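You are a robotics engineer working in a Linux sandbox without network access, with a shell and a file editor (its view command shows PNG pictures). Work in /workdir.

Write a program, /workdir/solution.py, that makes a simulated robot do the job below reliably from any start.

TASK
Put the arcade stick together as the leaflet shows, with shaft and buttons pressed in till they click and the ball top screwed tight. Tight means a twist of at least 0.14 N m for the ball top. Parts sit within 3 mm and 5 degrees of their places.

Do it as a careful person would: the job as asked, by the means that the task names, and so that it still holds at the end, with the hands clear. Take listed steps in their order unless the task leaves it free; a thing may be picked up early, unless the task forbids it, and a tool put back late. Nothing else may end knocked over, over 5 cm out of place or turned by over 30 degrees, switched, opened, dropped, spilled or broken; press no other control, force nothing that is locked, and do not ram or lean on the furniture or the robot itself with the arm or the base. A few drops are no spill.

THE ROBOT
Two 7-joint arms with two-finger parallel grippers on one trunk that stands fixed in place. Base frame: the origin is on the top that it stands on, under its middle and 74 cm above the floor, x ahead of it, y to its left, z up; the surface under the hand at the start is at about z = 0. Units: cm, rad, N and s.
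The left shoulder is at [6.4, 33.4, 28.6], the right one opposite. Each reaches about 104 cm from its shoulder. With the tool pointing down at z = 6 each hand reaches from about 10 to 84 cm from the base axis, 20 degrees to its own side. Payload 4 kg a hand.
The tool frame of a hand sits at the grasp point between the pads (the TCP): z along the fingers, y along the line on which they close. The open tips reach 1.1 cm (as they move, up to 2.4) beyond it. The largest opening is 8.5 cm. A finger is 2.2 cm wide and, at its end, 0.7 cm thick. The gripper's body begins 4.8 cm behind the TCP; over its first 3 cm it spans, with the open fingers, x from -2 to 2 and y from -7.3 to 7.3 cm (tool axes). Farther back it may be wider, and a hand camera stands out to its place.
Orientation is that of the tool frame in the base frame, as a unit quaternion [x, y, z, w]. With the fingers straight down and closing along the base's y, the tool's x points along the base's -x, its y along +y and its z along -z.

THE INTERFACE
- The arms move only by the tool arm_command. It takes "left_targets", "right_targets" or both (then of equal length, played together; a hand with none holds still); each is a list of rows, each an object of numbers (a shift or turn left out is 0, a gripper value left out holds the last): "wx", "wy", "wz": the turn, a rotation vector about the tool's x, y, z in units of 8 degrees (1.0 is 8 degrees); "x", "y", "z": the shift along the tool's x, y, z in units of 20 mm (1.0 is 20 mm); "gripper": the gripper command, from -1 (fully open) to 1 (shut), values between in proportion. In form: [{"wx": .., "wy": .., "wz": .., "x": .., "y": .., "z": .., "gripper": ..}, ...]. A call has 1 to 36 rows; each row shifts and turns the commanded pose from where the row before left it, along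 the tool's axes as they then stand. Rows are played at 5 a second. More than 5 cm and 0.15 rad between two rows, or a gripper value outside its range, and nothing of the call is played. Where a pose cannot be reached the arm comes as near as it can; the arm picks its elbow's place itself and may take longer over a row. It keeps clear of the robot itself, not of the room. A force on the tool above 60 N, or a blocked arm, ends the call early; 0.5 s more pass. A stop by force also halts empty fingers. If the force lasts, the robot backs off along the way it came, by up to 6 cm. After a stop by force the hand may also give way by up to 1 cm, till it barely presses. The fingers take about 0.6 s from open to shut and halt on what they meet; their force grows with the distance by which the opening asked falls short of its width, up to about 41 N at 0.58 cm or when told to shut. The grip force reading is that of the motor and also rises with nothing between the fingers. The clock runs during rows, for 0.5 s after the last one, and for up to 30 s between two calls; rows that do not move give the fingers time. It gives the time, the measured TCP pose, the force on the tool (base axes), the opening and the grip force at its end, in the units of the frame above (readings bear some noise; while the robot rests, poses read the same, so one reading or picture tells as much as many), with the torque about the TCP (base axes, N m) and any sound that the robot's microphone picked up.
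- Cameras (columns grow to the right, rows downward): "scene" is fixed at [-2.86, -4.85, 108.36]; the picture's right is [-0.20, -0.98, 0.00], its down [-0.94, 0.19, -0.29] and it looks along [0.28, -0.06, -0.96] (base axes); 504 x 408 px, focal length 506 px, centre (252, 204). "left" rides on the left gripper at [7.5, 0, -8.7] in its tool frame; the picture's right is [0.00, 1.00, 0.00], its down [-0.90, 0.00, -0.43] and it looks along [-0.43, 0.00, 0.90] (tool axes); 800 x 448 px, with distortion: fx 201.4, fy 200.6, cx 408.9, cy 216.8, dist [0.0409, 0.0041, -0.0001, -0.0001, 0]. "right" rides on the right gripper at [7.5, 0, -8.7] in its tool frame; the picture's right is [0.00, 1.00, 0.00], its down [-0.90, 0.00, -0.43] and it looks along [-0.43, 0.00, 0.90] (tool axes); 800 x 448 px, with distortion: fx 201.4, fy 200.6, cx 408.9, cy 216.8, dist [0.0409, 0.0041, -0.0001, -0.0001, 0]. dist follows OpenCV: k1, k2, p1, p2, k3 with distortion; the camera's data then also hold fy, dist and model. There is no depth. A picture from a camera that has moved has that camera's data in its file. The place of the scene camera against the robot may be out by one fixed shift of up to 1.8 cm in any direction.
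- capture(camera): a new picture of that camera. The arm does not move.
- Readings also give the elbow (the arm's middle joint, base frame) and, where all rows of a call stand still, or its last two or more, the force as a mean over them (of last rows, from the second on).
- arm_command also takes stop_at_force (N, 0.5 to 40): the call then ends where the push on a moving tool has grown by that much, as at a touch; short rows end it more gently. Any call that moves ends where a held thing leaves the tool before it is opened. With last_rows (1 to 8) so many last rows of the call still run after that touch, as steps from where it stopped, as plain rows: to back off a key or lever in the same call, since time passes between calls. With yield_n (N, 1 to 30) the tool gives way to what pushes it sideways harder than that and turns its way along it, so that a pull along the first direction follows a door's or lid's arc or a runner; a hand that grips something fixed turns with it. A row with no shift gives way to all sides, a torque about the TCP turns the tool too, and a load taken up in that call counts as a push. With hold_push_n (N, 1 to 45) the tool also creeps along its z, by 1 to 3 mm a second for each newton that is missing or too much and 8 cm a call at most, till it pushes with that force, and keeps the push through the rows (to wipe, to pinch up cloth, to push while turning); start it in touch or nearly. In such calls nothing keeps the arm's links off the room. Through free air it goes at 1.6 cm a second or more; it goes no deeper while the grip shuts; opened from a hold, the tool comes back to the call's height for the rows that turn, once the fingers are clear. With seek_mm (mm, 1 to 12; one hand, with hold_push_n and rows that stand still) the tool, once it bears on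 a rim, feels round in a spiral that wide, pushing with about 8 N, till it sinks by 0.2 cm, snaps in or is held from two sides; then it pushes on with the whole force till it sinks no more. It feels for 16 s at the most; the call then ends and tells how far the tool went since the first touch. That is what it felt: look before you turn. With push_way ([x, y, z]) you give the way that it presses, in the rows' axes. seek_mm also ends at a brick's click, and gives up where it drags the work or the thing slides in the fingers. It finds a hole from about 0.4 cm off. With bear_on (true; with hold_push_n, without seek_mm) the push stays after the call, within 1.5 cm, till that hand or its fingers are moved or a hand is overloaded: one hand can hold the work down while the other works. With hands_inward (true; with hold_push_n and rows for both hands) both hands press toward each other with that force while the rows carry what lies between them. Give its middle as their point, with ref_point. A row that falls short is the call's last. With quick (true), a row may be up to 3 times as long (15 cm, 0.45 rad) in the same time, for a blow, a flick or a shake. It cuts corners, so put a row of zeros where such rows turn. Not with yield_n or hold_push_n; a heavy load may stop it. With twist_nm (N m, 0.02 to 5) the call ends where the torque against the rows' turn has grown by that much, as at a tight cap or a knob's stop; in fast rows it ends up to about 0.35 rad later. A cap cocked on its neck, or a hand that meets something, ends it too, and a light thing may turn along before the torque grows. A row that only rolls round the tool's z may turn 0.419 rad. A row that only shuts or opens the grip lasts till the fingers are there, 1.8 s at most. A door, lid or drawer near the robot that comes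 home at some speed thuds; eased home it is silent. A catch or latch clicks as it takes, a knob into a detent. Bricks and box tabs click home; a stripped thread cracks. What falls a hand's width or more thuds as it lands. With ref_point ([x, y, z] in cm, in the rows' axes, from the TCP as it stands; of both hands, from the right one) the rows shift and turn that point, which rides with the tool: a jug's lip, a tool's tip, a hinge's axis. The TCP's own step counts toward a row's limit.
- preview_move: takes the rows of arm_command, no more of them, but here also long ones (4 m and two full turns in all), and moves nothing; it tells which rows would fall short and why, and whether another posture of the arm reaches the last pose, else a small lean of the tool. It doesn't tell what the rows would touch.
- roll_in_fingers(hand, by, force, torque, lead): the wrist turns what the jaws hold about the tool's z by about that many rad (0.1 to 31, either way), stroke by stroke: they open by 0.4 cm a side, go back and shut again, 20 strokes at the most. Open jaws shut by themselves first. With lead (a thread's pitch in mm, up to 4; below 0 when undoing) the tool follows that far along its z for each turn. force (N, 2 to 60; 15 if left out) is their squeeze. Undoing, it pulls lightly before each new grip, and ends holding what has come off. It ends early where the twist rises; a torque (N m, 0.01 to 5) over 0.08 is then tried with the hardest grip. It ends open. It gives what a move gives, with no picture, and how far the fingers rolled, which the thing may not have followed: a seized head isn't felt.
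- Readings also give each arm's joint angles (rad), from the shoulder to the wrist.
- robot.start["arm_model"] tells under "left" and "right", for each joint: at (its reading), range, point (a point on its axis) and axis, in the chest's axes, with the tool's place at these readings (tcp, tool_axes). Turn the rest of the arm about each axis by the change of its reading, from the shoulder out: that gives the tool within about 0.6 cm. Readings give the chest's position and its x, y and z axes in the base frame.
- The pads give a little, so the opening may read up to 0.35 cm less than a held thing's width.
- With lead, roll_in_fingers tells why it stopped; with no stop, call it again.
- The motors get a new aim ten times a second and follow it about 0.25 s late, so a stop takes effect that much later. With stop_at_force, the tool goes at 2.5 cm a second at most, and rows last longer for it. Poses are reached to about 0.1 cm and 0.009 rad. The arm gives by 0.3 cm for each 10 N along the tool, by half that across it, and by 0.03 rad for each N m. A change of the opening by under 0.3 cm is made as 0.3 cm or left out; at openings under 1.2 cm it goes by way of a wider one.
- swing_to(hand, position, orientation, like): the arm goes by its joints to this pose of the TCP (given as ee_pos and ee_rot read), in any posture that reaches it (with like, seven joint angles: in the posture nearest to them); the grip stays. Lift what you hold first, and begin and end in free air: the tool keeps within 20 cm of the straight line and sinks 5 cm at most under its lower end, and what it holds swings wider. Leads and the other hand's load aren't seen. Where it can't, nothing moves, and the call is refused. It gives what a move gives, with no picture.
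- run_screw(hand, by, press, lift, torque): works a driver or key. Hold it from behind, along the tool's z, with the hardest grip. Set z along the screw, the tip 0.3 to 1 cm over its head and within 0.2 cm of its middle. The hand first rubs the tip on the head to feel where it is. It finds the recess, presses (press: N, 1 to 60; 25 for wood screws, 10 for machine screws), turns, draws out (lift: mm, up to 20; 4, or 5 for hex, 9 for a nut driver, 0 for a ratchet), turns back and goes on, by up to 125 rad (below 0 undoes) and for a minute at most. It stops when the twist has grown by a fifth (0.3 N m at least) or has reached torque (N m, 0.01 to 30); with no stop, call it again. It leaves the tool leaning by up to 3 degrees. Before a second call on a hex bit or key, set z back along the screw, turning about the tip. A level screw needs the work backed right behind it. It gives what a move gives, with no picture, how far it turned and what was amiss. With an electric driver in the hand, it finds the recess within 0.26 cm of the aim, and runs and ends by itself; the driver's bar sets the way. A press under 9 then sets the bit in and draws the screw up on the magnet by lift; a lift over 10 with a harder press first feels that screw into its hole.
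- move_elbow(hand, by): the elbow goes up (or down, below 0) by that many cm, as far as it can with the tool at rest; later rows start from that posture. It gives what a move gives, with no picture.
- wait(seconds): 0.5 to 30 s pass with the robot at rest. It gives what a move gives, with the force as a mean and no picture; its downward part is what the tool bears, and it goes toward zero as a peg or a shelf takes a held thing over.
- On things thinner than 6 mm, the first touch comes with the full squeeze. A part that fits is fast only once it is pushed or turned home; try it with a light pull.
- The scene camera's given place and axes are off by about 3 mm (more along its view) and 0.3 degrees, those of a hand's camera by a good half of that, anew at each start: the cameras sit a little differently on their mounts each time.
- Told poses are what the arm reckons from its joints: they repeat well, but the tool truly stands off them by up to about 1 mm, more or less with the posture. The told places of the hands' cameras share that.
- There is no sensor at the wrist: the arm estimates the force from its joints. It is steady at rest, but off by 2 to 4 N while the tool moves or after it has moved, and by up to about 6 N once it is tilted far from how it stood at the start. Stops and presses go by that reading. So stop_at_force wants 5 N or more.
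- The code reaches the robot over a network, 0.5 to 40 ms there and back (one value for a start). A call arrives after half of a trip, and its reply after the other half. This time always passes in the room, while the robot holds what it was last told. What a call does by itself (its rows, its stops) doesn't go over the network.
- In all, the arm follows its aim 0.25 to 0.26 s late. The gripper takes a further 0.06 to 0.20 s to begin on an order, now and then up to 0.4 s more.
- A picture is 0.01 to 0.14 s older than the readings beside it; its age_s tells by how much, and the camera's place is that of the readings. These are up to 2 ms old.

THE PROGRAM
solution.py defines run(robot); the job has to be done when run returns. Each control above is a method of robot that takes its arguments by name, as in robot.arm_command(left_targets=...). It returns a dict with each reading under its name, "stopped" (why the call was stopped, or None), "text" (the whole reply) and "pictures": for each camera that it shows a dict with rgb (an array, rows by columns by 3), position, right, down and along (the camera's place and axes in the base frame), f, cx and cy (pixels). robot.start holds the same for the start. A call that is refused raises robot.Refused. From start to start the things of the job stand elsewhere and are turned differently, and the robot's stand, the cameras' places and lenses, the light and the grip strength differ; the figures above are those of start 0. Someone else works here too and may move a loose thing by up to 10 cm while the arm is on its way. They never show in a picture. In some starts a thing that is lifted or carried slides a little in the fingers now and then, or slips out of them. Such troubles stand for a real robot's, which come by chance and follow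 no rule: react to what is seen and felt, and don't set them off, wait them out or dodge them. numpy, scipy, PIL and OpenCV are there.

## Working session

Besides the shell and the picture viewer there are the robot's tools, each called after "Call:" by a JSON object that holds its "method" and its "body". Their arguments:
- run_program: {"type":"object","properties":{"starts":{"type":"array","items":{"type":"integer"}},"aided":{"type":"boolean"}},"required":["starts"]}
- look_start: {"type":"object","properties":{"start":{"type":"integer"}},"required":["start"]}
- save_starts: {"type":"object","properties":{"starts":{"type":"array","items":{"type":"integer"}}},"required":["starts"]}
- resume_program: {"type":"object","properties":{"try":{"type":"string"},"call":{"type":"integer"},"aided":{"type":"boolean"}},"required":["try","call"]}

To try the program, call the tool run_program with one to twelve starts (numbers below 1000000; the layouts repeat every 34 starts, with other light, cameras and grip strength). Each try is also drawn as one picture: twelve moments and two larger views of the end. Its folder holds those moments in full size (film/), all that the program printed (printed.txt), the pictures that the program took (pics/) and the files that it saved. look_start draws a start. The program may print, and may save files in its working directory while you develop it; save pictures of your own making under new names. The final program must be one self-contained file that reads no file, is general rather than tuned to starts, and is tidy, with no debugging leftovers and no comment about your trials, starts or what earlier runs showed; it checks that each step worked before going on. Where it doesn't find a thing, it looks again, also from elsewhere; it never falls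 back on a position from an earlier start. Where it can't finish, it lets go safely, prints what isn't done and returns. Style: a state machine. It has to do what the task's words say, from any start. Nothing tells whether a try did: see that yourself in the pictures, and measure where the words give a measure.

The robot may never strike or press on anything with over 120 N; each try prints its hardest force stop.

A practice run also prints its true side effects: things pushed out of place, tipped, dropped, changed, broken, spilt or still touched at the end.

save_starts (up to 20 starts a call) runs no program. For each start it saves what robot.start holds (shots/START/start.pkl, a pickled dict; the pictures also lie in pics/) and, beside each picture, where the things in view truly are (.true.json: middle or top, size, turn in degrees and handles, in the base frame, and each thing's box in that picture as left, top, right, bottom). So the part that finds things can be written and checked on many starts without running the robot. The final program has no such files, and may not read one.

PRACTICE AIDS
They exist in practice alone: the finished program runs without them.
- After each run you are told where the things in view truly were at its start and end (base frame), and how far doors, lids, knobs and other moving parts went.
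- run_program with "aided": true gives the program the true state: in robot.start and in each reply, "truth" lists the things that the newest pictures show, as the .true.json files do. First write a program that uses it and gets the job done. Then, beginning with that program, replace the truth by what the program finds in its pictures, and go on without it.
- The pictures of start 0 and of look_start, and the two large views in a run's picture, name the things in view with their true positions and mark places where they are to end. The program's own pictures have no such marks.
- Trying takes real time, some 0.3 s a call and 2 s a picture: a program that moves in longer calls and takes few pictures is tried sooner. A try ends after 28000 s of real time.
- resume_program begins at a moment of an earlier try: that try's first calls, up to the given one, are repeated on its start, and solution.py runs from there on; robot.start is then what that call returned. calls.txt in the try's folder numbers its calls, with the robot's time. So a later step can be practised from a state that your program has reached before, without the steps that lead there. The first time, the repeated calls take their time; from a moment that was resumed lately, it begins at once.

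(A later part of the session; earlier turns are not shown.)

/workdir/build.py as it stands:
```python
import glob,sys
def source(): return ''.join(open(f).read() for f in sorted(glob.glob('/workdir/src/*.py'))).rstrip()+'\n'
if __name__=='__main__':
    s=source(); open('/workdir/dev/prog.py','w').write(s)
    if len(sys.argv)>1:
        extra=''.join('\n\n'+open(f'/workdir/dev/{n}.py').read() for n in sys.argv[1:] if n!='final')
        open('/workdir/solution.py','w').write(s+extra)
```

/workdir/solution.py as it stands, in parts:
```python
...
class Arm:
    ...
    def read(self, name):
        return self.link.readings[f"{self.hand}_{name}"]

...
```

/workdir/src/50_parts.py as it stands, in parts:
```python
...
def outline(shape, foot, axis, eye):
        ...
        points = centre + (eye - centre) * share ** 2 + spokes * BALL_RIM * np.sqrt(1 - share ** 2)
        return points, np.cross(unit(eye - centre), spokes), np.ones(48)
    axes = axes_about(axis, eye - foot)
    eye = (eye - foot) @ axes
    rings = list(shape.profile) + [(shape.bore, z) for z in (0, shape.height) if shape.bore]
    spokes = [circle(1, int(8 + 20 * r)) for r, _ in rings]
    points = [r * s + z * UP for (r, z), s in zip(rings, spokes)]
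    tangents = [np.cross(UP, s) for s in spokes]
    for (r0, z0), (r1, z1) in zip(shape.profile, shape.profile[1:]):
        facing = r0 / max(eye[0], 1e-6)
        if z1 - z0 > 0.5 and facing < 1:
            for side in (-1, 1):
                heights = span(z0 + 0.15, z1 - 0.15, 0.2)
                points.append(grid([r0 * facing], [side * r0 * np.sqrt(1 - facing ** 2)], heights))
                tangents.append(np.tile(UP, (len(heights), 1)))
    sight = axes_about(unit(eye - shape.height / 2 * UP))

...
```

```bash
cd /workdir; sed -i 's/for (r0, z0), (r1, z1) in zip(shape.profile, shape.profile\[1:\]):/for (r0, z0), (_, z1) in zip(shape.profile, shape.profile[1:]):/' src/50_parts.py; cat src/50_parts.py
```

```text
# ------------------------------------------------------------- finding parts

Spot = namedtuple("Spot", "colour middle area length weight")


def tints(rgb):
    """Red over green, green over blue, and brightness, all as logarithms."""
    return np.log(rgb + 8.0) @ np.array([[1, 0, 1 / 3], [-1, 1, 1 / 3], [0, -1, 1 / 3]], np.float32)


def colour_masks(rg, gb, light):
    """Which colour the tints stand for, when taken against the ground a part stands on."""
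    masks = {"red": (rg > 0.45) & (gb < 0.5), "green": (rg < -0.35) & (gb > 0.05),
             "blue": (rg < -0.2) & (gb < -0.42), "yellow": (gb > 0.45) & (np.abs(rg) < 0.22) & (light > -1)}
    plain = (np.abs(rg) < 0.33) & (gb > -0.42) & (gb < 0.35)
    masks["black"] = plain & (light < -0.5)
    masks["white"] = plain & (light > 0.07) & (gb < -0.07)
    return masks


def against_ground(view, ground, like_ground, level):
    """A picture's tints, taken against a ground whose brightness may change from place to place."""
    tint, width = tints(view.image), int(9 * view.focal[0] / (view.eye[2] - level)) | 1
    grey = np.where(like_ground, tint[..., 2], ground[2])
    around = cv2.medianBlur(np.uint8(grey * 44), min(width, 99)) / 44 + 0.01
    return tint[..., 0] - ground[0], tint[..., 1] - ground[1], tint[..., 2] - around


def patches(view, mask, colour, level, thinnest):
    """The patches of a mask that have the size of a part of this colour. One of twice that size is cut in two."""
    mask = cv2.morphologyEx(np.uint8(mask), cv2.MORPH_OPEN, np.ones((thinnest, thinnest), np.uint8))
    mask = cv2.morphologyEx(mask, cv2.MORPH_CLOSE, np.ones((3, 3), np.uint8))

    def measured(rim):
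        middle = (rim.min(0) + rim.max(0)) / 2
        steep = unit(view.eye - middle)[2]
        area = cv2.contourArea(cv2.convexHull(rim[:, :2].astype(np.float32))) * steep
        return Spot(colour, middle, area, 2 * np.linalg.norm(rim - middle, axis=1).max(), steep ** 2)

    for contour in cv2.findContours(mask, cv2.RETR_EXTERNAL, cv2.CHAIN_APPROX_NONE)[0]:
        if len(contour) < 10:
            continue
        rim = view.on_level(contour[:, 0], level + 1.6)
        spots = [measured(rim)]
        if 16 < spots[0].area < 30 and colour not in PLAIN:
            along = np.linalg.svd(rim - rim.mean(0), full_matrices=False)[0][:, 0]
            spots = [measured(rim[along < 0]), measured(rim[along >= 0])]
        yield from (spot for spot in spots if spot.weight > 0.3 and 0.9 < spot.area < 17 and spot.length < 8.5)


def find_spots(view, clear, ground):
    """Patches of a part's colour and size that lie by themselves on the table, whose tint is given."""
    tint = tints(view.image) - ground
    like_ground = clear & (np.abs(tint[..., 0] - 0.06) < 0.17) & (np.abs(tint[..., 1] - 0.08) < 0.24)
    like_ground &= tint[..., 2] > -1
    spots = []
    for colour, mask in colour_masks(*against_ground(view, ground, like_ground, 0)).items():
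        for spot in patches(view, mask & clear, colour, 0, 2):
            ring = view.project(spot.middle + circle(spot.length / 2 + 1.0, 32))
            shown = view.shows(ring, clear)
            alone = view.shows(ring, like_ground).sum() > (0.7 if colour in PLAIN else 0.5) * shown.sum()
            if alone and shown.sum() >= 8:
                spots.append(spot._replace(weight=spot.weight * shown.mean()))
    return spots


def outline(shape, foot, axis, eye):
    """The edges of a part that an eye sees: points, tangents, and weights (1 on the silhouette)."""
    if shape is BALL:
        centre = foot + axis * shape.grip
        share = BALL_RIM / np.linalg.norm(eye - centre)
        spokes = circle(1, 48) @ axes_about(unit(eye - centre)).T
        points = centre + (eye - centre) * share ** 2 + spokes * BALL_RIM * np.sqrt(1 - share ** 2)
        return points, np.cross(unit(eye - centre), spokes), np.ones(48)
    axes = axes_about(axis, eye - foot)
    eye = (eye - foot) @ axes
    rings = list(shape.profile) + [(shape.bore, z) for z in (0, shape.height) if shape.bore]
    spokes = [circle(1, int(8 + 20 * r)) for r, _ in rings]
    points = [r * s + z * UP for (r, z), s in zip(rings, spokes)]
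    tangents = [np.cross(UP, s) for s in spokes]
    for (r0, z0), (_, z1) in zip(shape.profile, shape.profile[1:]):
        facing = r0 / max(eye[0], 1e-6)
        if z1 - z0 > 0.5 and facing < 1:
            for side in (-1, 1):
                heights = span(z0 + 0.15, z1 - 0.15, 0.2)
                points.append(grid([r0 * facing], [side * r0 * np.sqrt(1 - facing ** 2)], heights))
                tangents.append(np.tile(UP, (len(heights), 1)))
    sight = axes_about(unit(eye - shape.height / 2 * UP))

    def flat(p):
        q = (eye - p) @ sight
        return (q[:, :2] / q[:, 2:] * np.linalg.norm(eye) * 20 + 100).astype(np.int32).clip(0, 199)

    body = np.zeros((200, 200), np.uint8)
    for low, high in zip(points, points[1:len(shape.profile)]):
        cv2.fillConvexPoly(body, cv2.convexHull(flat(np.r_[low, high])), 1)
    points, tangents = np.concatenate(points), np.concatenate(tangents)
    at = flat(points)
    inner = cv2.erode(body, np.ones((3, 3), np.uint8))[at[:, 1], at[:, 0]] > 0
    way = points[:, None] + np.geomspace(0.1, 4, 22)[:, None] * unit(eye - points)[:, None]
    radii, heights = np.array(shape.profile).T
    off_axis = np.hypot(way[..., 0], way[..., 1])
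    hidden = ((off_axis < np.interp(way[..., 2], heights, radii, 0, 0) - 0.01) & (off_axis > shape.bore)).any(1)
    return foot + points[~hidden] @ axes.T, tangents[~hidden] @ axes.T, np.where(inner, 0.15, 1)[~hidden]


class EdgeMaps:
    """How near each pixel of a window is to a thin edge, for eight directions of edge."""

    def __init__(self, view, middle, radius):
        size = np.array(view.image.shape[1::-1])
        centre, half = view.project(middle), min(radius * 1.3 * view.scale(middle), 160)
        self.low = np.clip(centre - half, 0, size - 8).astype(int)
        high = np.clip(centre + half, self.low + 8, size).astype(int)
        window = np.s_[self.low[1]:high[1], self.low[0]:high[0]]
        image = cv2.GaussianBlur(view.image[window], (0, 0), 0.7)
        gx, gy = (cv2.Sobel(image, -1, *order) / 8 for order in ((1, 0), (0, 1)))
        xx, xy, yy = (gx * gx).mean(2), (gx * gy).mean(2), (gy * gy).mean(2)
        heading = 0.5 * np.arctan2(2 * xy, xx - yy)
        slope = np.sqrt(xx + yy)
        pixels = np.dstack(np.meshgrid(*map(np.arange, slope.shape[::-1])))
        step = np.dstack([np.cos(heading), np.sin(heading)])
        ridge = slope >= np.maximum(view.sample(slope, pixels + step), view.sample(slope, pixels - step))
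        strength = (slope / view.level[window]) ** 2
        thin = ridge * strength / (strength + 0.025 ** 2)
        self.maps = np.array([np.minimum(3.2 * cv2.GaussianBlur(
            np.float32(thin * np.cos(heading - k * np.pi / 8) ** 12), (0, 0), 1.3), 1) for k in range(8)])
        self.clear = view.clear[window]
        self.view = view

    def scores(self, shape, feet, axis, ends=False):
        """How well the part's outline, or mainly its two ends, meets edges for each of several places of its foot."""
        view, foot = self.view, feet.mean(0)
        points, tangents, weights = outline(shape, foot, axis, view.eye)
        pixels, normals = view.normals(points, tangents)
        if ends:
            weights = np.sqrt(weights) * (0.1 + normals[:, 1] ** 2)
        heading = np.rint(np.arctan2(normals[:, 1], normals[:, 0]) * 8 / np.pi).astype(int) % 8
        half = axis * shape.height / 2
        size = view.scale(feet + half) / view.scale(foot + half)
        at = view.project(feet + half)[:, None] + size[:, None, None] * (pixels - view.project(foot + half))
        at = np.rint(at - self.low).astype(int)
        x, y = at[..., 0].clip(0, self.clear.shape[1] - 1), at[..., 1].clip(0, self.clear.shape[0] - 1)
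        shown = self.clear[y, x] & (x == at[..., 0]) & (y == at[..., 1])
        return (np.where(shown, self.maps[heading, y, x], 0.4) @ weights) / weights.sum()


def refine(views, part, axes, spread, reaches=(2.5, 1.5, 1.5)):
    """Lay a part's outline onto pictures, shifting and turning it along some axes within a spread."""
    shape, pivot = part.shape, part.pivot
    x = np.zeros(6)

    def moved(points, x):
        return (points - pivot) @ turn(axes @ x[3:]).T + pivot + axes @ x[:3]

    def errors(x):
        return np.concatenate([((view.project(moved(points, x)) - pixels) * normals).sum(1)
                               for view, (points, pixels, normals) in zip(views, seen)])

    for reach in reaches:
        foot, axis = moved(part.foot, x), turn(axes @ x[3:]) @ part.axis
        seen, weights, totals = [], [], []
        for view in views:
            points, tangents, weight = outline(shape, foot, axis, view.eye)
            pixels, normals = view.normals(points, tangents)
            offset, found = view.edges(pixels, normals, reach)
            at_start = (points - pivot - axes @ x[:3]) @ turn(axes @ x[3:]) + pivot
            seen.append((at_start[found], (pixels + offset[:, None] * normals)[found], normals[found]))
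            weights.append(weight[found])
            totals.append(max(weight @ view.shows(pixels), 0.4 * weight.sum()))
        weight = np.concatenate(weights)
        for _ in range(3):
            error = errors(x)
            slopes = np.array([errors(x + d) - error for d in np.eye(6) * 1e-3]).T / 1e-3
            trust = weight / (1 + (error / 0.6) ** 2)
            x -= np.linalg.solve(slopes.T * trust @ slopes + np.diag(spread ** -2.0),
                                 slopes.T * trust @ error + x / spread ** 2)
    met = np.split(weight * np.exp(-(errors(x) / 1.0) ** 2), np.cumsum([len(w) for w in weights])[:-1])
    shares = [m.sum() / total for m, total in zip(met, totals)]
    # Other round things easily meet the ball's bare circle, so it counts for less.
    score = (np.mean(shares) + min(shares)) / 2 * (0.92 if shape is BALL else 1)
    return Part(shape, part.colour, moved(part.foot, x), turn(axes @ x[3:]) @ part.axis, score)


def sag(shape, axis):
    """How far a part with this axis reaches below the middle of its foot."""
    return max(r * np.hypot(axis[0], axis[1]) - z * axis[2] for r, z in shape.profile)


def resting_axes(shape, level):
    """The ways in which a part can lie on a level, when it doesn't stand."""
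    def tilted(degrees, count):
        return list(circle(np.sin(np.radians(degrees)), count) + np.cos(np.radians(degrees)) * UP)

    if level in SUNK:
        return tilted(20, 8) + tilted(40, 14) + tilted(60, 16) + tilted(150, 10) + [-UP]
    if shape is BALL:
        return []
    if shape is COLLAR:
        return tilted(25, 12) + tilted(45, 12) + tilted(145, 12) + [-UP]
    if shape is SLEEVE:
        return tilted(90, 30)[:15]
    return tilted(83, 18) + [-UP]


def search(view, near, colour, shape, axes, level, reach):
    """The best place near a point for each of these axes of a part that rests on a level."""
    maps = EdgeMaps(view, near, reach + max(shape.height / 2, shape.radius) + 1.5)
    steps = span(-reach, reach, 1.2 / view.scale(near))
    finds = []
    for axis in axes:
        lift = level + sag(shape, axis) + axis[2] * shape.height / 2
        middle = view.on_level(view.project(near), lift)
        feet = middle - axis * shape.height / 2 + grid(steps, steps, [0])
        scores = maps.scores(shape, feet, axis)
        finds.append(Part(shape, colour, feet[np.argmax(scores)], axis, scores.max()))
    return finds


# How far a fit may shift and turn a part that stands, lies, leans on something, is held, or is in its place.
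STANDING = np.array([1, 1, 1e-3, 1e-4, 1e-4, 1e-4])
LYING = np.array([1, 1, 0.03, 0.005, 0.005, 0.3])
LEANING = np.array([1, 1, 0.7, 0.3, 0.3, 0.3])
HELD = np.array([0.3, 0.15, 0.08, 0.005, 0.02, 1e-4])
SEATED = np.array([0.03, 0.03, 0.3, 1e-4, 1e-4, 1e-4])


def best_of(parts):
    return max(parts, key=lambda part: part.score)


def identify(views, near, colour, shapes, levels, reach=1.2, thorough=True):
    """Which of some shapes the thing near a point has, and how it rests on one of the levels."""
    view = views[-1]
    best = best_of(refine(views, search(view, near, colour, shape, [UP], level, reach)[0], np.eye(3), STANDING)
                   for shape in shapes for level in levels)
    if best.score > (0.68 if len(views) > 1 else 0.6) or not thorough:
        return best
    finds = [find for shape in shapes for level in levels
             for find in search(view, near, colour, shape, resting_axes(shape, level), level, reach)]
    finds = sorted(finds, key=lambda find: -find.score)[:6]
    for spread, margin in ((LYING, 0.08), (LEANING, 0.04 if SUNK[0] in levels else 0.2)):
        fits = [refine(views, find, np.eye(3), spread, (3, 2.5, 1.5, 1.5)) for find in finds]
        fits = [fit for fit in fits if fit.axis[2] < 0.97 and fit.score > best.score + margin]
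        best = best_of(fits or [best])
    return best


def find_shaft(views, near, reach):
    """Place the shaft together with its holder, which shows better, and then score the shaft alone."""
    both = refine(views, search(views[-1], near, "metal", IN_HOLDER, [UP], BOARD[2], reach)[0], np.eye(3), STANDING)
    return refine(views, replace(both, shape=SHAFT), np.eye(3), STANDING / 100, (1.5,))


def find_hole(views, ball):
    """The direction from the ball's centre in which its hole shows as a dark spot, or None."""
    k = np.arange(3000)
    z, around = 1 - k / 1500, k * np.pi * (3 - np.sqrt(5))
    ways = np.c_[np.sqrt(1 - z * z) * np.cos(around), np.sqrt(1 - z * z) * np.sin(around), z]
    side = unit(np.cross(ways, (0.3, 0.5, 0.8)))
    spokes = circle(1, 12)[:, :1] * side[:, None] + circle(1, 12)[:, 1:2] * np.cross(ways, side)[:, None]
    total, count = np.zeros(len(ways)), np.zeros(len(ways))
    for view in views:
        inner, outer = (view.sample(view.image, view.project(ball.pivot + 1.62 * ways[:, None] + radius * spokes))
                        for radius in (0.1, 0.55))
        red_around = np.percentile(np.maximum(outer @ (1, -0.5, 0), 0), 15, axis=1)
        facing = ways @ unit(view.eye - ball.pivot) > 0.4
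        total += facing * (np.log(red_around + 10) - np.log(inner[..., 0] + 10).mean(1))
        count += facing
    darkness = total / np.maximum(count, 1)
    if darkness.max() < 0.2:
        return None
    return unit(ways[darkness > 0.8 * darkness.max()].mean(0))


def hanging(load, gap):
    """A held part, slid as far as it must have for the fingers to have shut to this gap."""
    tips = (tip_reach(gap) * UP - load.foot) @ load.axis
    too_wide = [z for r, z in load.shape.profile if 2 * r > gap + 0.27]
    return load.lowered(max(max(too_wide) + 0.1 - tips, 0)) if too_wide and load.axis[2] < -0.8 else load


def find_load(view, load, slides, doubtful):
    """How a held part sits in the fingers, given how it sat before and how far it may have slid since."""
    tool, shape = view.tool, load.shape
    before, spread = load.in_base(tool), HELD * (1, 1, 0.02 if shape is BALL else 1, 1, 1, 1)
    kept = refine([view], before, tool.R, spread, (5, 3, 2, 1.5))
    if kept.score > 0.42 and not doubtful:
        return kept.in_tool(tool)
    maps = EdgeMaps(view, before.middle, shape.height / 2 + 3)
    shifts = grid(span(-1.0, 1.0, 0.06), [0], slides) @ tool.R.T
    finds = []
    for angle in span(-0.3, 0.3, 0.15 / shape.grip) if shape is not BALL else [0]:
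        part = load.turned_to(turn((0, angle, 0)) @ load.axis).in_base(tool)
        scores = maps.scores(shape, part.foot + shifts, part.axis, ends=True)
        scores -= 0.06 * np.linalg.norm(shifts, axis=1) + 0.3 * abs(angle)
        finds.append(replace(part, foot=part.foot + shifts[np.argmax(scores)], score=scores.max()))
    return refine([view], best_of(finds), tool.R, spread, (1.5, 1.5)).in_tool(tool)
```

```bash
cd /workdir; cat src/60_scene.py
```

```text
# ----------------------------------------------------------------- the scene


class Scene:
    """What is known of the things on the table."""

    def __init__(self):
        self.case = self.leaflet = self.board = None
        self.table = None       # corners of the table top
        self.parts = []         # the loose parts
        self.fitted = []        # the steps that are done
        self.shaft_taken = False
        self.ball_axis = UP     # where its hole can't be seen, the ball stands on it; None once it has rolled

    def shapes(self, colour):
        """The shapes of this colour that are still to be fitted."""
        return list(dict.fromkeys(step.shape for step in STEPS[len(self.fitted):] if step.colour == colour))

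    def leaflet_solid(self):
        return self.leaflet.world(np.r_[leaflet_face(*grid(span(-21.3, 21.3, 3), span(0, 30.8, 3)).T),
                                        block((-21.3, 21.3), (0, 19.8), (0, 0), 3)])

    def blinds(self):
        """The large things that hide the table."""
        bases = [np.concatenate([circle(ARM_BASE_RADIUS, 16) + (*base, z) for z in span(0, 42, 3)])
                 for base in ARM_BASES]
        case = self.case.world(block((-15, 15), (-10, 10), (0, PANEL), 3))
        return [case, self.leaflet_solid(), MAST_FOOT, MAST_BRACKET, MAST_POLE, *bases]

    def inside_table(self, point):
        return cv2.pointPolygonTest(self.table, (float(point[0]), float(point[1])), True)

    def misleading(self, view, part):
        """The pixels that can't show a loose part, or that show edges which might be taken for its own."""
        def holes(less):
            return [self.case.world(circle(radius - less, 24) + (*step.place, PANEL)) for step, radius in HOLES.items()]

        if part.on_panel:
            return view.mask(holes(0), 1) & ~view.mask(holes(0.25), 0)
        return view.mask([self.case.world(block((-15, 15), (-10, 10), (PANEL, PANEL), 3))] * (not part.in_holder), 1)

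    def levels(self, point):
        """The heights of what a part at this point may rest on."""
        local = self.case.local(point)[:2]
        if np.all(np.abs(local) < (15, 10)):
            by_hole = any(np.hypot(*(local - step.place)) < 2.5 for step in HOLES if step not in self.fitted)
            return [PANEL, *SUNK] if by_hole else [PANEL]
        if self.board is None:
            return [0.0]
        beyond = np.max(np.abs(self.board.local(point)[:2]) - BOARD[:2])
        return [BOARD[2]] if beyond < -1.2 else [0.0] if beyond > 1.2 else [0.0, BOARD[2]]

    def is_holder(self, point):
        return self.board is not None and np.hypot(*(self.board.local(point)[:2] - HOLDER[:2])) < 1.6

    def entry(self, step):
        """Where the hand leads the foot of a step's part."""
        return self.case.world((*step.place, step.entry))

    def seated(self, step):
        """A step's part as it belongs."""
        return Part(step.shape, step.colour, self.case.world((*step.place, step.foot)), UP)

    def free_spots(self, heights):
        """Places on the bare table where a part can be set down, the roomiest kind that there is."""
        spots = np.array([spot for spot in grid(span(10, 60, 2.5), span(-60, 60, 2.5), [0])
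                          if self.inside_table(spot) > 12 and self.leaflet.local(spot)[1] < -5])
        for radius in (6, 4.5, 3):
            disc = np.concatenate([circle(r, 16) for r in span(0, radius, 1.5)]) + 0.1 * UP
            free = heights.room(spots[:, None] + disc, 1.0) > 0
            if free.sum() >= 12:
                break
        return spots[free]

    def survey(self, views):
        """Find everything anew in pictures from high up, given as a list for each camera."""
        every = [view for some in views for view in some]
        self.case = find_case(every, self.fitted) or self.case
        if self.case is not None and self.leaflet is None:
            self.leaflet = find_leaflet(every, self.case)
        if self.leaflet is None:
            return None
        clears = [[view.clear & ~view.mask(self.blinds(), 2) for view in some] for some in views]
        tints_of = [table_tint(some, clear, self.case) for some, clear in zip(views, clears)]
        clears, grounds = sum(clears, []), [tint for some, tint in zip(views, tints_of) for _ in some]
        self.table = find_table(every, clears, grounds, self.case)
        board, shafts = find_board(every, clears, self.table), []
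        if board is not None:
            self.board, shaft = shaft_in_holder(every, board)
            shafts = [shaft] * (not self.shaft_taken)
        parts = merge_parts([part for seen in zip(every, clears, grounds) for part in parts_in_view(*seen, self)])
        self.parts = [part for part in parts if part.score > 0.4] + shafts
        if self.shaft_taken and len(self.fitted) == len(HOLES):
            self.parts += islice(lying_shafts(every, grounds, self, np.r_[self.table.mean(0), 0], 70, 4), 3)
        return tints_of

    def footprints(self, without):
        """Everything on the table as (points of its footprint, its top)."""
        yield self.case.world(block((-15, 15), (-10, 10), (0, 0), 30)), PANEL
        for depth in span(0, LEAFLET_TOP * np.tan(LEAFLET_LEAN), 0.4):
            yield (self.leaflet.world(block((-21.4, 21.4), (depth - 0.2, 20), (0, 0), 50)),
                   (depth + 0.4) / np.tan(LEAFLET_LEAN))
        if self.board is not None:
            yield self.board.world(block((-BOARD[0], BOARD[0]), (-BOARD[1], BOARD[1]), (0, 0), 30)), BOARD[2]
            for x, y, radius, top in (HOLDER, *PEGS):
                yield self.board.world(circle(radius, 12) + (x, y, 0)), top
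        fitted = [self.seated(step) for step in self.fitted if step not in without]
        for part in fitted + [part for part in self.parts if part not in without]:
            rings = part.rings()
            for low, high in zip(rings, rings[1:]):
                yield np.r_[low, high], max(low[:, 2].max(), high[:, 2].max())


class Heights:
    """How high things stand at each place of the table, widened by a margin."""
    PER_CM = 5

    def __init__(self, scene, idle, without=(), shunned=()):
        self.shunned = shunned      # poses on the way to which the hand has been blocked
        self.robot = np.zeros((PLAN_SIZE[::-1] * self.PER_CM).astype(int), np.uint8)
        self.maps = {0: self.robot + int(FURNITURE * self.PER_CM)}
        if scene.table is None:
            self.maps[0][:] = (LEAFLET_TOP + 0.5) * self.PER_CM
        else:
            self.draw(self.maps[0], [(scene.table, 0), *scene.footprints(without)])
        self.draw(self.robot, [(MAST_FOOT, 4.6), (MAST_BRACKET, 11.2), (MAST_POLE, 51),
                               (carried(HAND_BODY, idle), 51)]
                  + [(circle(ARM_BASE_RADIUS, 24) + (*base, 0), 51) for base in ARM_BASES])
        self.robot = self.widen(self.robot, 0.4)
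        # Anyone may move the case, so paths stay above it wherever it is.
        self.loose = max([PANEL] + [step.foot + step.shape.height for step in scene.fitted if step not in without])

    def cells(self, points):
        return np.rint((points[..., :2] - PLAN_ORIGIN) * self.PER_CM).astype(np.int32)

    def draw(self, layer, footprints):
        for points, top in sorted(footprints, key=lambda item: item[1]):
            cv2.fillConvexPoly(layer, cv2.convexHull(self.cells(points)), int(round(top * self.PER_CM)))

    def widen(self, layer, margin):
        size = 2 * round(margin * self.PER_CM) + 1
        return cv2.dilate(layer, cv2.getStructuringElement(cv2.MORPH_ELLIPSE, (size, size)))

    def room(self, points, margin):
        """The least height of the points, along their last axis, over what is under them."""
        if margin not in self.maps:
            self.maps[margin] = np.maximum(self.widen(self.maps[0], margin), self.robot)
        cells = np.clip(self.cells(points), 0, np.array(self.robot.shape[::-1]) - 1)
        tops = self.maps[margin][cells[..., 1], cells[..., 0]]
        return (points[..., 2] - np.where(tops == 255, 999, tops / self.PER_CM)).min(-1)


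def table_tint(views, clears, case):
    """The tint of the table in one camera's pictures, taken round the case."""
    ring = case.world(block((-36, 36), (-20, 14), (0, 0), 1))
    samples = [tints(view.sample(view.image, view.project(ring)[None])[0])[view.shows(view.project(ring), clear)]
               for view, clear in zip(views, clears)]
    return np.median(np.concatenate(samples), 0)


def find_table(views, clears, grounds, case):
    """The corners of the plain, table-coloured rectangle round the case."""
    points = plan_points(2, 0)
    votes = np.zeros(points.shape[:2])
    for view, clear, ground in zip(views, clears, grounds):
        pixels = view.project(points)
        tint = tints(view.sample(view.image, pixels)) - ground
        plain = (np.abs(tint[..., 0]) < 0.07) & (np.abs(tint[..., 1]) < 0.1) & (np.abs(tint[..., 2]) < 0.55)
        votes += view.shows(pixels, clear) * unit(view.eye - points)[..., 2] ** 3 * np.where(plain, 1, -1.5)
    plain = cv2.morphologyEx(np.uint8(votes > 0.05), cv2.MORPH_OPEN, np.ones((7, 7), np.uint8))
    plain |= np.all(np.abs(case.local(points)[..., :2]) < (21, 16), -1) & (votes >= 0)
    labels = cv2.connectedComponents(plain, connectivity=4)[1]
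    x, y = np.rint((np.array(case[:2]) - PLAN_ORIGIN) * 2).astype(int)
    return cv2.boxPoints(cv2.minAreaRect(points[labels == labels[y, x]][:, :2].astype(np.float32)))


def parts_in_view(view, clear, ground, scene, known=()):
    """The parts, beyond some known ones, that one picture shows on the table; their shapes are first guesses."""
    spots = [spot for spot in find_spots(view, clear, ground) if scene.shapes(spot.colour)
             and scene.inside_table(spot.middle) > 1.5 and not scene.is_holder(spot.middle)]
    parts = []
    for spot in spots:
        if any(np.linalg.norm((part.middle - spot.middle)[:2]) < 2.6 for part in known):
            continue
        others = [other for other in spots if other is not spot
                  and np.linalg.norm(other.middle - spot.middle) < 3.3]
        if spot.colour in PLAIN and any(
                other.colour not in PLAIN or other.area > 0.6 * spot.area
                and (PLAIN.index(other.colour), other.area) > (PLAIN.index(spot.colour), spot.area)
                for other in others):
            continue    # the shadow of another part, or a glint on it
        shapes, levels = scene.shapes(spot.colour), scene.levels(spot.middle)
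        part = identify([view], spot.middle, spot.colour, shapes, levels, thorough=False)
        if part.score > 0.3 and spot.area > (1.2 if spot.colour in PLAIN else 3):
            part.score *= spot.weight
            parts.append(part)
    return parts


def strays_in_view(view, scene, step):
    """Spots on the panel that may be a step's part, which has fallen there."""
    case = scene.case
    panel = view.clear & view.mask([case.world(block((-14.2, 14.2), (-9.2, 9.2), (PANEL, PANEL), 2))], 0)
    panel &= ~view.mask([np.concatenate(scene.seated(done).rings()[-6:]) for done in scene.fitted], 2)
    holes = view.mask([case.world(circle(radius, 16) + (*hole.place, PANEL))
                       for hole, radius in [*HOLES.items(), (STEPS[-1], 1.2)]], 2)
    if not (panel & ~holes).any():
        return []
    rg, gb, light = against_ground(view, np.median(tints(view.image)[panel & ~holes], 0), panel & ~holes, PANEL)
    plain = (np.abs(rg) < 0.25) & (np.abs(gb) < 0.3)
    masks = colour_masks(rg, gb, light)
    masks.update(green=rg < -0.8, white=plain & (light > 0.13), black=~holes & (light < -0.6))
    thinnest = round(0.5 * view.scale(case.world((0, 0, PANEL))))
    spots = patches(view, masks[step.colour] & panel, step.colour, PANEL - 0.5, thinnest)
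    return [spot for spot in spots if spot.area > 1.8]


def streak_pattern(x, y):
    x, y = np.abs(x), np.abs(y)
    streak, beyond = (x < 3.3) & (y < 0.45), (x > 3.8) & (x < 5.2) & (y < 0.6)
    return contrast(streak, (x < 3.3) & (y > 0.75) & (y < 1.55)) - 0.8 * beyond / beyond.sum()


def lying_shafts(views, grounds, scene, near, radius, per_cm):
    """The grey streaks round a point that look most like the fallen shaft, which is too shiny to show an outline."""
    steps = span(-radius, radius, 1 / per_cm)
    points = grid(near[0] + steps, near[1] + steps, [SHAFT.radius]).reshape(len(steps), -1, 3).swapaxes(0, 1)
    on_case = np.all(np.abs(scene.case.local(points)[..., :2]) < (14, 9), -1)
    on_board = np.all(np.abs(scene.board.local(points)[..., :2]) < BOARD[:2], -1)
    points[..., 2] += np.where(on_case, PANEL, BOARD[2] * on_board)
    corners = scene.table + 4 * unit(scene.table.mean(0) - scene.table) - points[0, 0, :2]
    table = cv2.fillConvexPoly(np.zeros(on_case.shape, np.uint8), np.int32(corners * per_cm), 1)
    others = [np.concatenate(part.rings()) for part in scene.parts if part.shape is not SHAFT]
    streaks, weights = 0, 0.03 * len(views)
    for view, ground in zip(views, grounds):
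        pixels = view.project(points)
        plan = view.sample(view.image, pixels)
        thin = np.abs(tints(plan) - tints(cv2.medianBlur(np.uint8(plan), int(2.7 * per_cm) | 1))).sum(-1)
        rg, gb, _ = np.moveaxis(tints(plan) - ground, -1, 0)
        grey = (np.abs(rg) < 0.3) & (gb > -0.6) & (gb < 0.15)
        shown = view.shows(pixels, view.clear & ~view.mask(others, 3))
        shown &= on_case | ~view.shows(pixels, view.mask(scene.blinds(), 3))
        weight = table * shown * unit(view.eye - points)[..., 2] ** 4
        streaks, weights = streaks + weight * grey * np.minimum(thin / 0.4, 1), weights + weight
    plan = np.float32(streaks / weights)
    while True:
        score, frame = best_match(plan, streak_pattern, 5.5, per_cm, np.radians(span(0, 175, 5)))
        x, y = np.rint((np.array(frame[:2]) - PLAN_ORIGIN) * per_cm).astype(int).tolist()
        cv2.circle(plan, (x, y), round(3.5 * per_cm), 0, -1)
        axis = turn(frame.yaw * UP)[:, 0]
        yield Part(SHAFT, "metal", points[y, x] - axis * SHAFT.height / 2, axis, score)


def stud_ahead(views, shaft):
    """Positive if the step to the stud shows at the end to which the axis of a lying shaft points."""
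    along, across, breaks = span(-4.6, 4.6, 0.05), span(-0.25, 0.25, 0.05), 0
    for view in views:
        side = unit(np.cross(shaft.axis, view.eye - shaft.middle))
        points = shaft.middle + along[:, None, None] * shaft.axis + across[:, None] * side
        change = np.linalg.norm(np.gradient(np.log(view.sample(view.image, view.project(points)) + 8), axis=0), axis=-1)
        breaks = breaks + change.mean(1) / (change.mean(1) + 0.03) / len(views)
    marks = span(-0.6, 0.6, 0.05)[:, None] + (3.45, -3.45, 2.75, -2.75)
    ahead, behind = (np.max(np.interp(way * marks, along, breaks) @ (1, 1, 0.5, -0.5)) for way in (1, -1))
    return ahead - behind


def find_fallen_shaft(views, ground, scene, guess):
    """Place the shaft from close by, and tell its two ends apart."""
    if guess.axis[2] > 0.99:
        standing = identify(views, guess.middle, "metal", [SHAFT], scene.levels(guess.middle), thorough=False)
        if standing.score > 0.65:
            return standing
    streak = next(lying_shafts(views, [ground] * len(views), scene, guess.middle, 7.5, 10))
    shaft = refine(views, streak, np.eye(3), LYING * (0.2, 0.2, 1, 1, 1, 0.1))
    if stud_ahead(views, shaft) + 0.1 * guess.sure * (shaft.axis @ guess.axis) < 0:
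        shaft = shaft.reversed()
    return replace(shaft, score=streak.score + 0.15)


def merge_parts(sightings):
    """Join the sightings of each part from several pictures; the scores add up."""
    groups = []
    for part in sorted(sightings, key=lambda part: -part.score):
        for group in groups:
            if group[0].colour == part.colour and np.linalg.norm((group[0].middle - part.middle)[:2]) < 2.4:
                group.append(part)
                break
        else:
            groups.append([part])
    parts = []
    for group in groups:
        best = max(group, key=lambda part: sum(other.score for other in group if other.shape is part.shape))
        parts.append(replace(best, score=sum(part.score for part in group)))
    return parts


def shaft_in_holder(views, board):
    """Seek the shaft at both ends of the board: gives the board the right way round, and the shaft."""
    finds = []
    for frame in (board, Frame(board.x, board.y, board.yaw + np.pi)):
        foot = frame.world((*HOLDER[:2], BOARD[2]))
        middle = foot + SHAFT.height / 2 * UP
        seen = [search(view, middle, "metal", IN_HOLDER, [UP], BOARD[2], 0.8)[0] for view in views
                if view.shows(view.project(np.array([foot, middle]))).all() and unit(view.eye - foot)[2] > 0.6]
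        finds.append((np.mean([find.score for find in seen] or [0]), frame, foot))
    score, frame, foot = max(finds, key=lambda find: find[0])
    return frame, Part(SHAFT, "metal", foot, UP, score)
```

```bash
cd /workdir; python build.py final; python -c "import ast;ast.parse(open('solution.py').read())"; grep -n "truth\|open(\|imwrite\|pickle" solution.py; wc -l solution.py; tail -n 5 solution.py; cp -r src src_028
```

```text
2130 solution.py
        return State.DONE


def run(robot):
    Assembly(robot).run()
```

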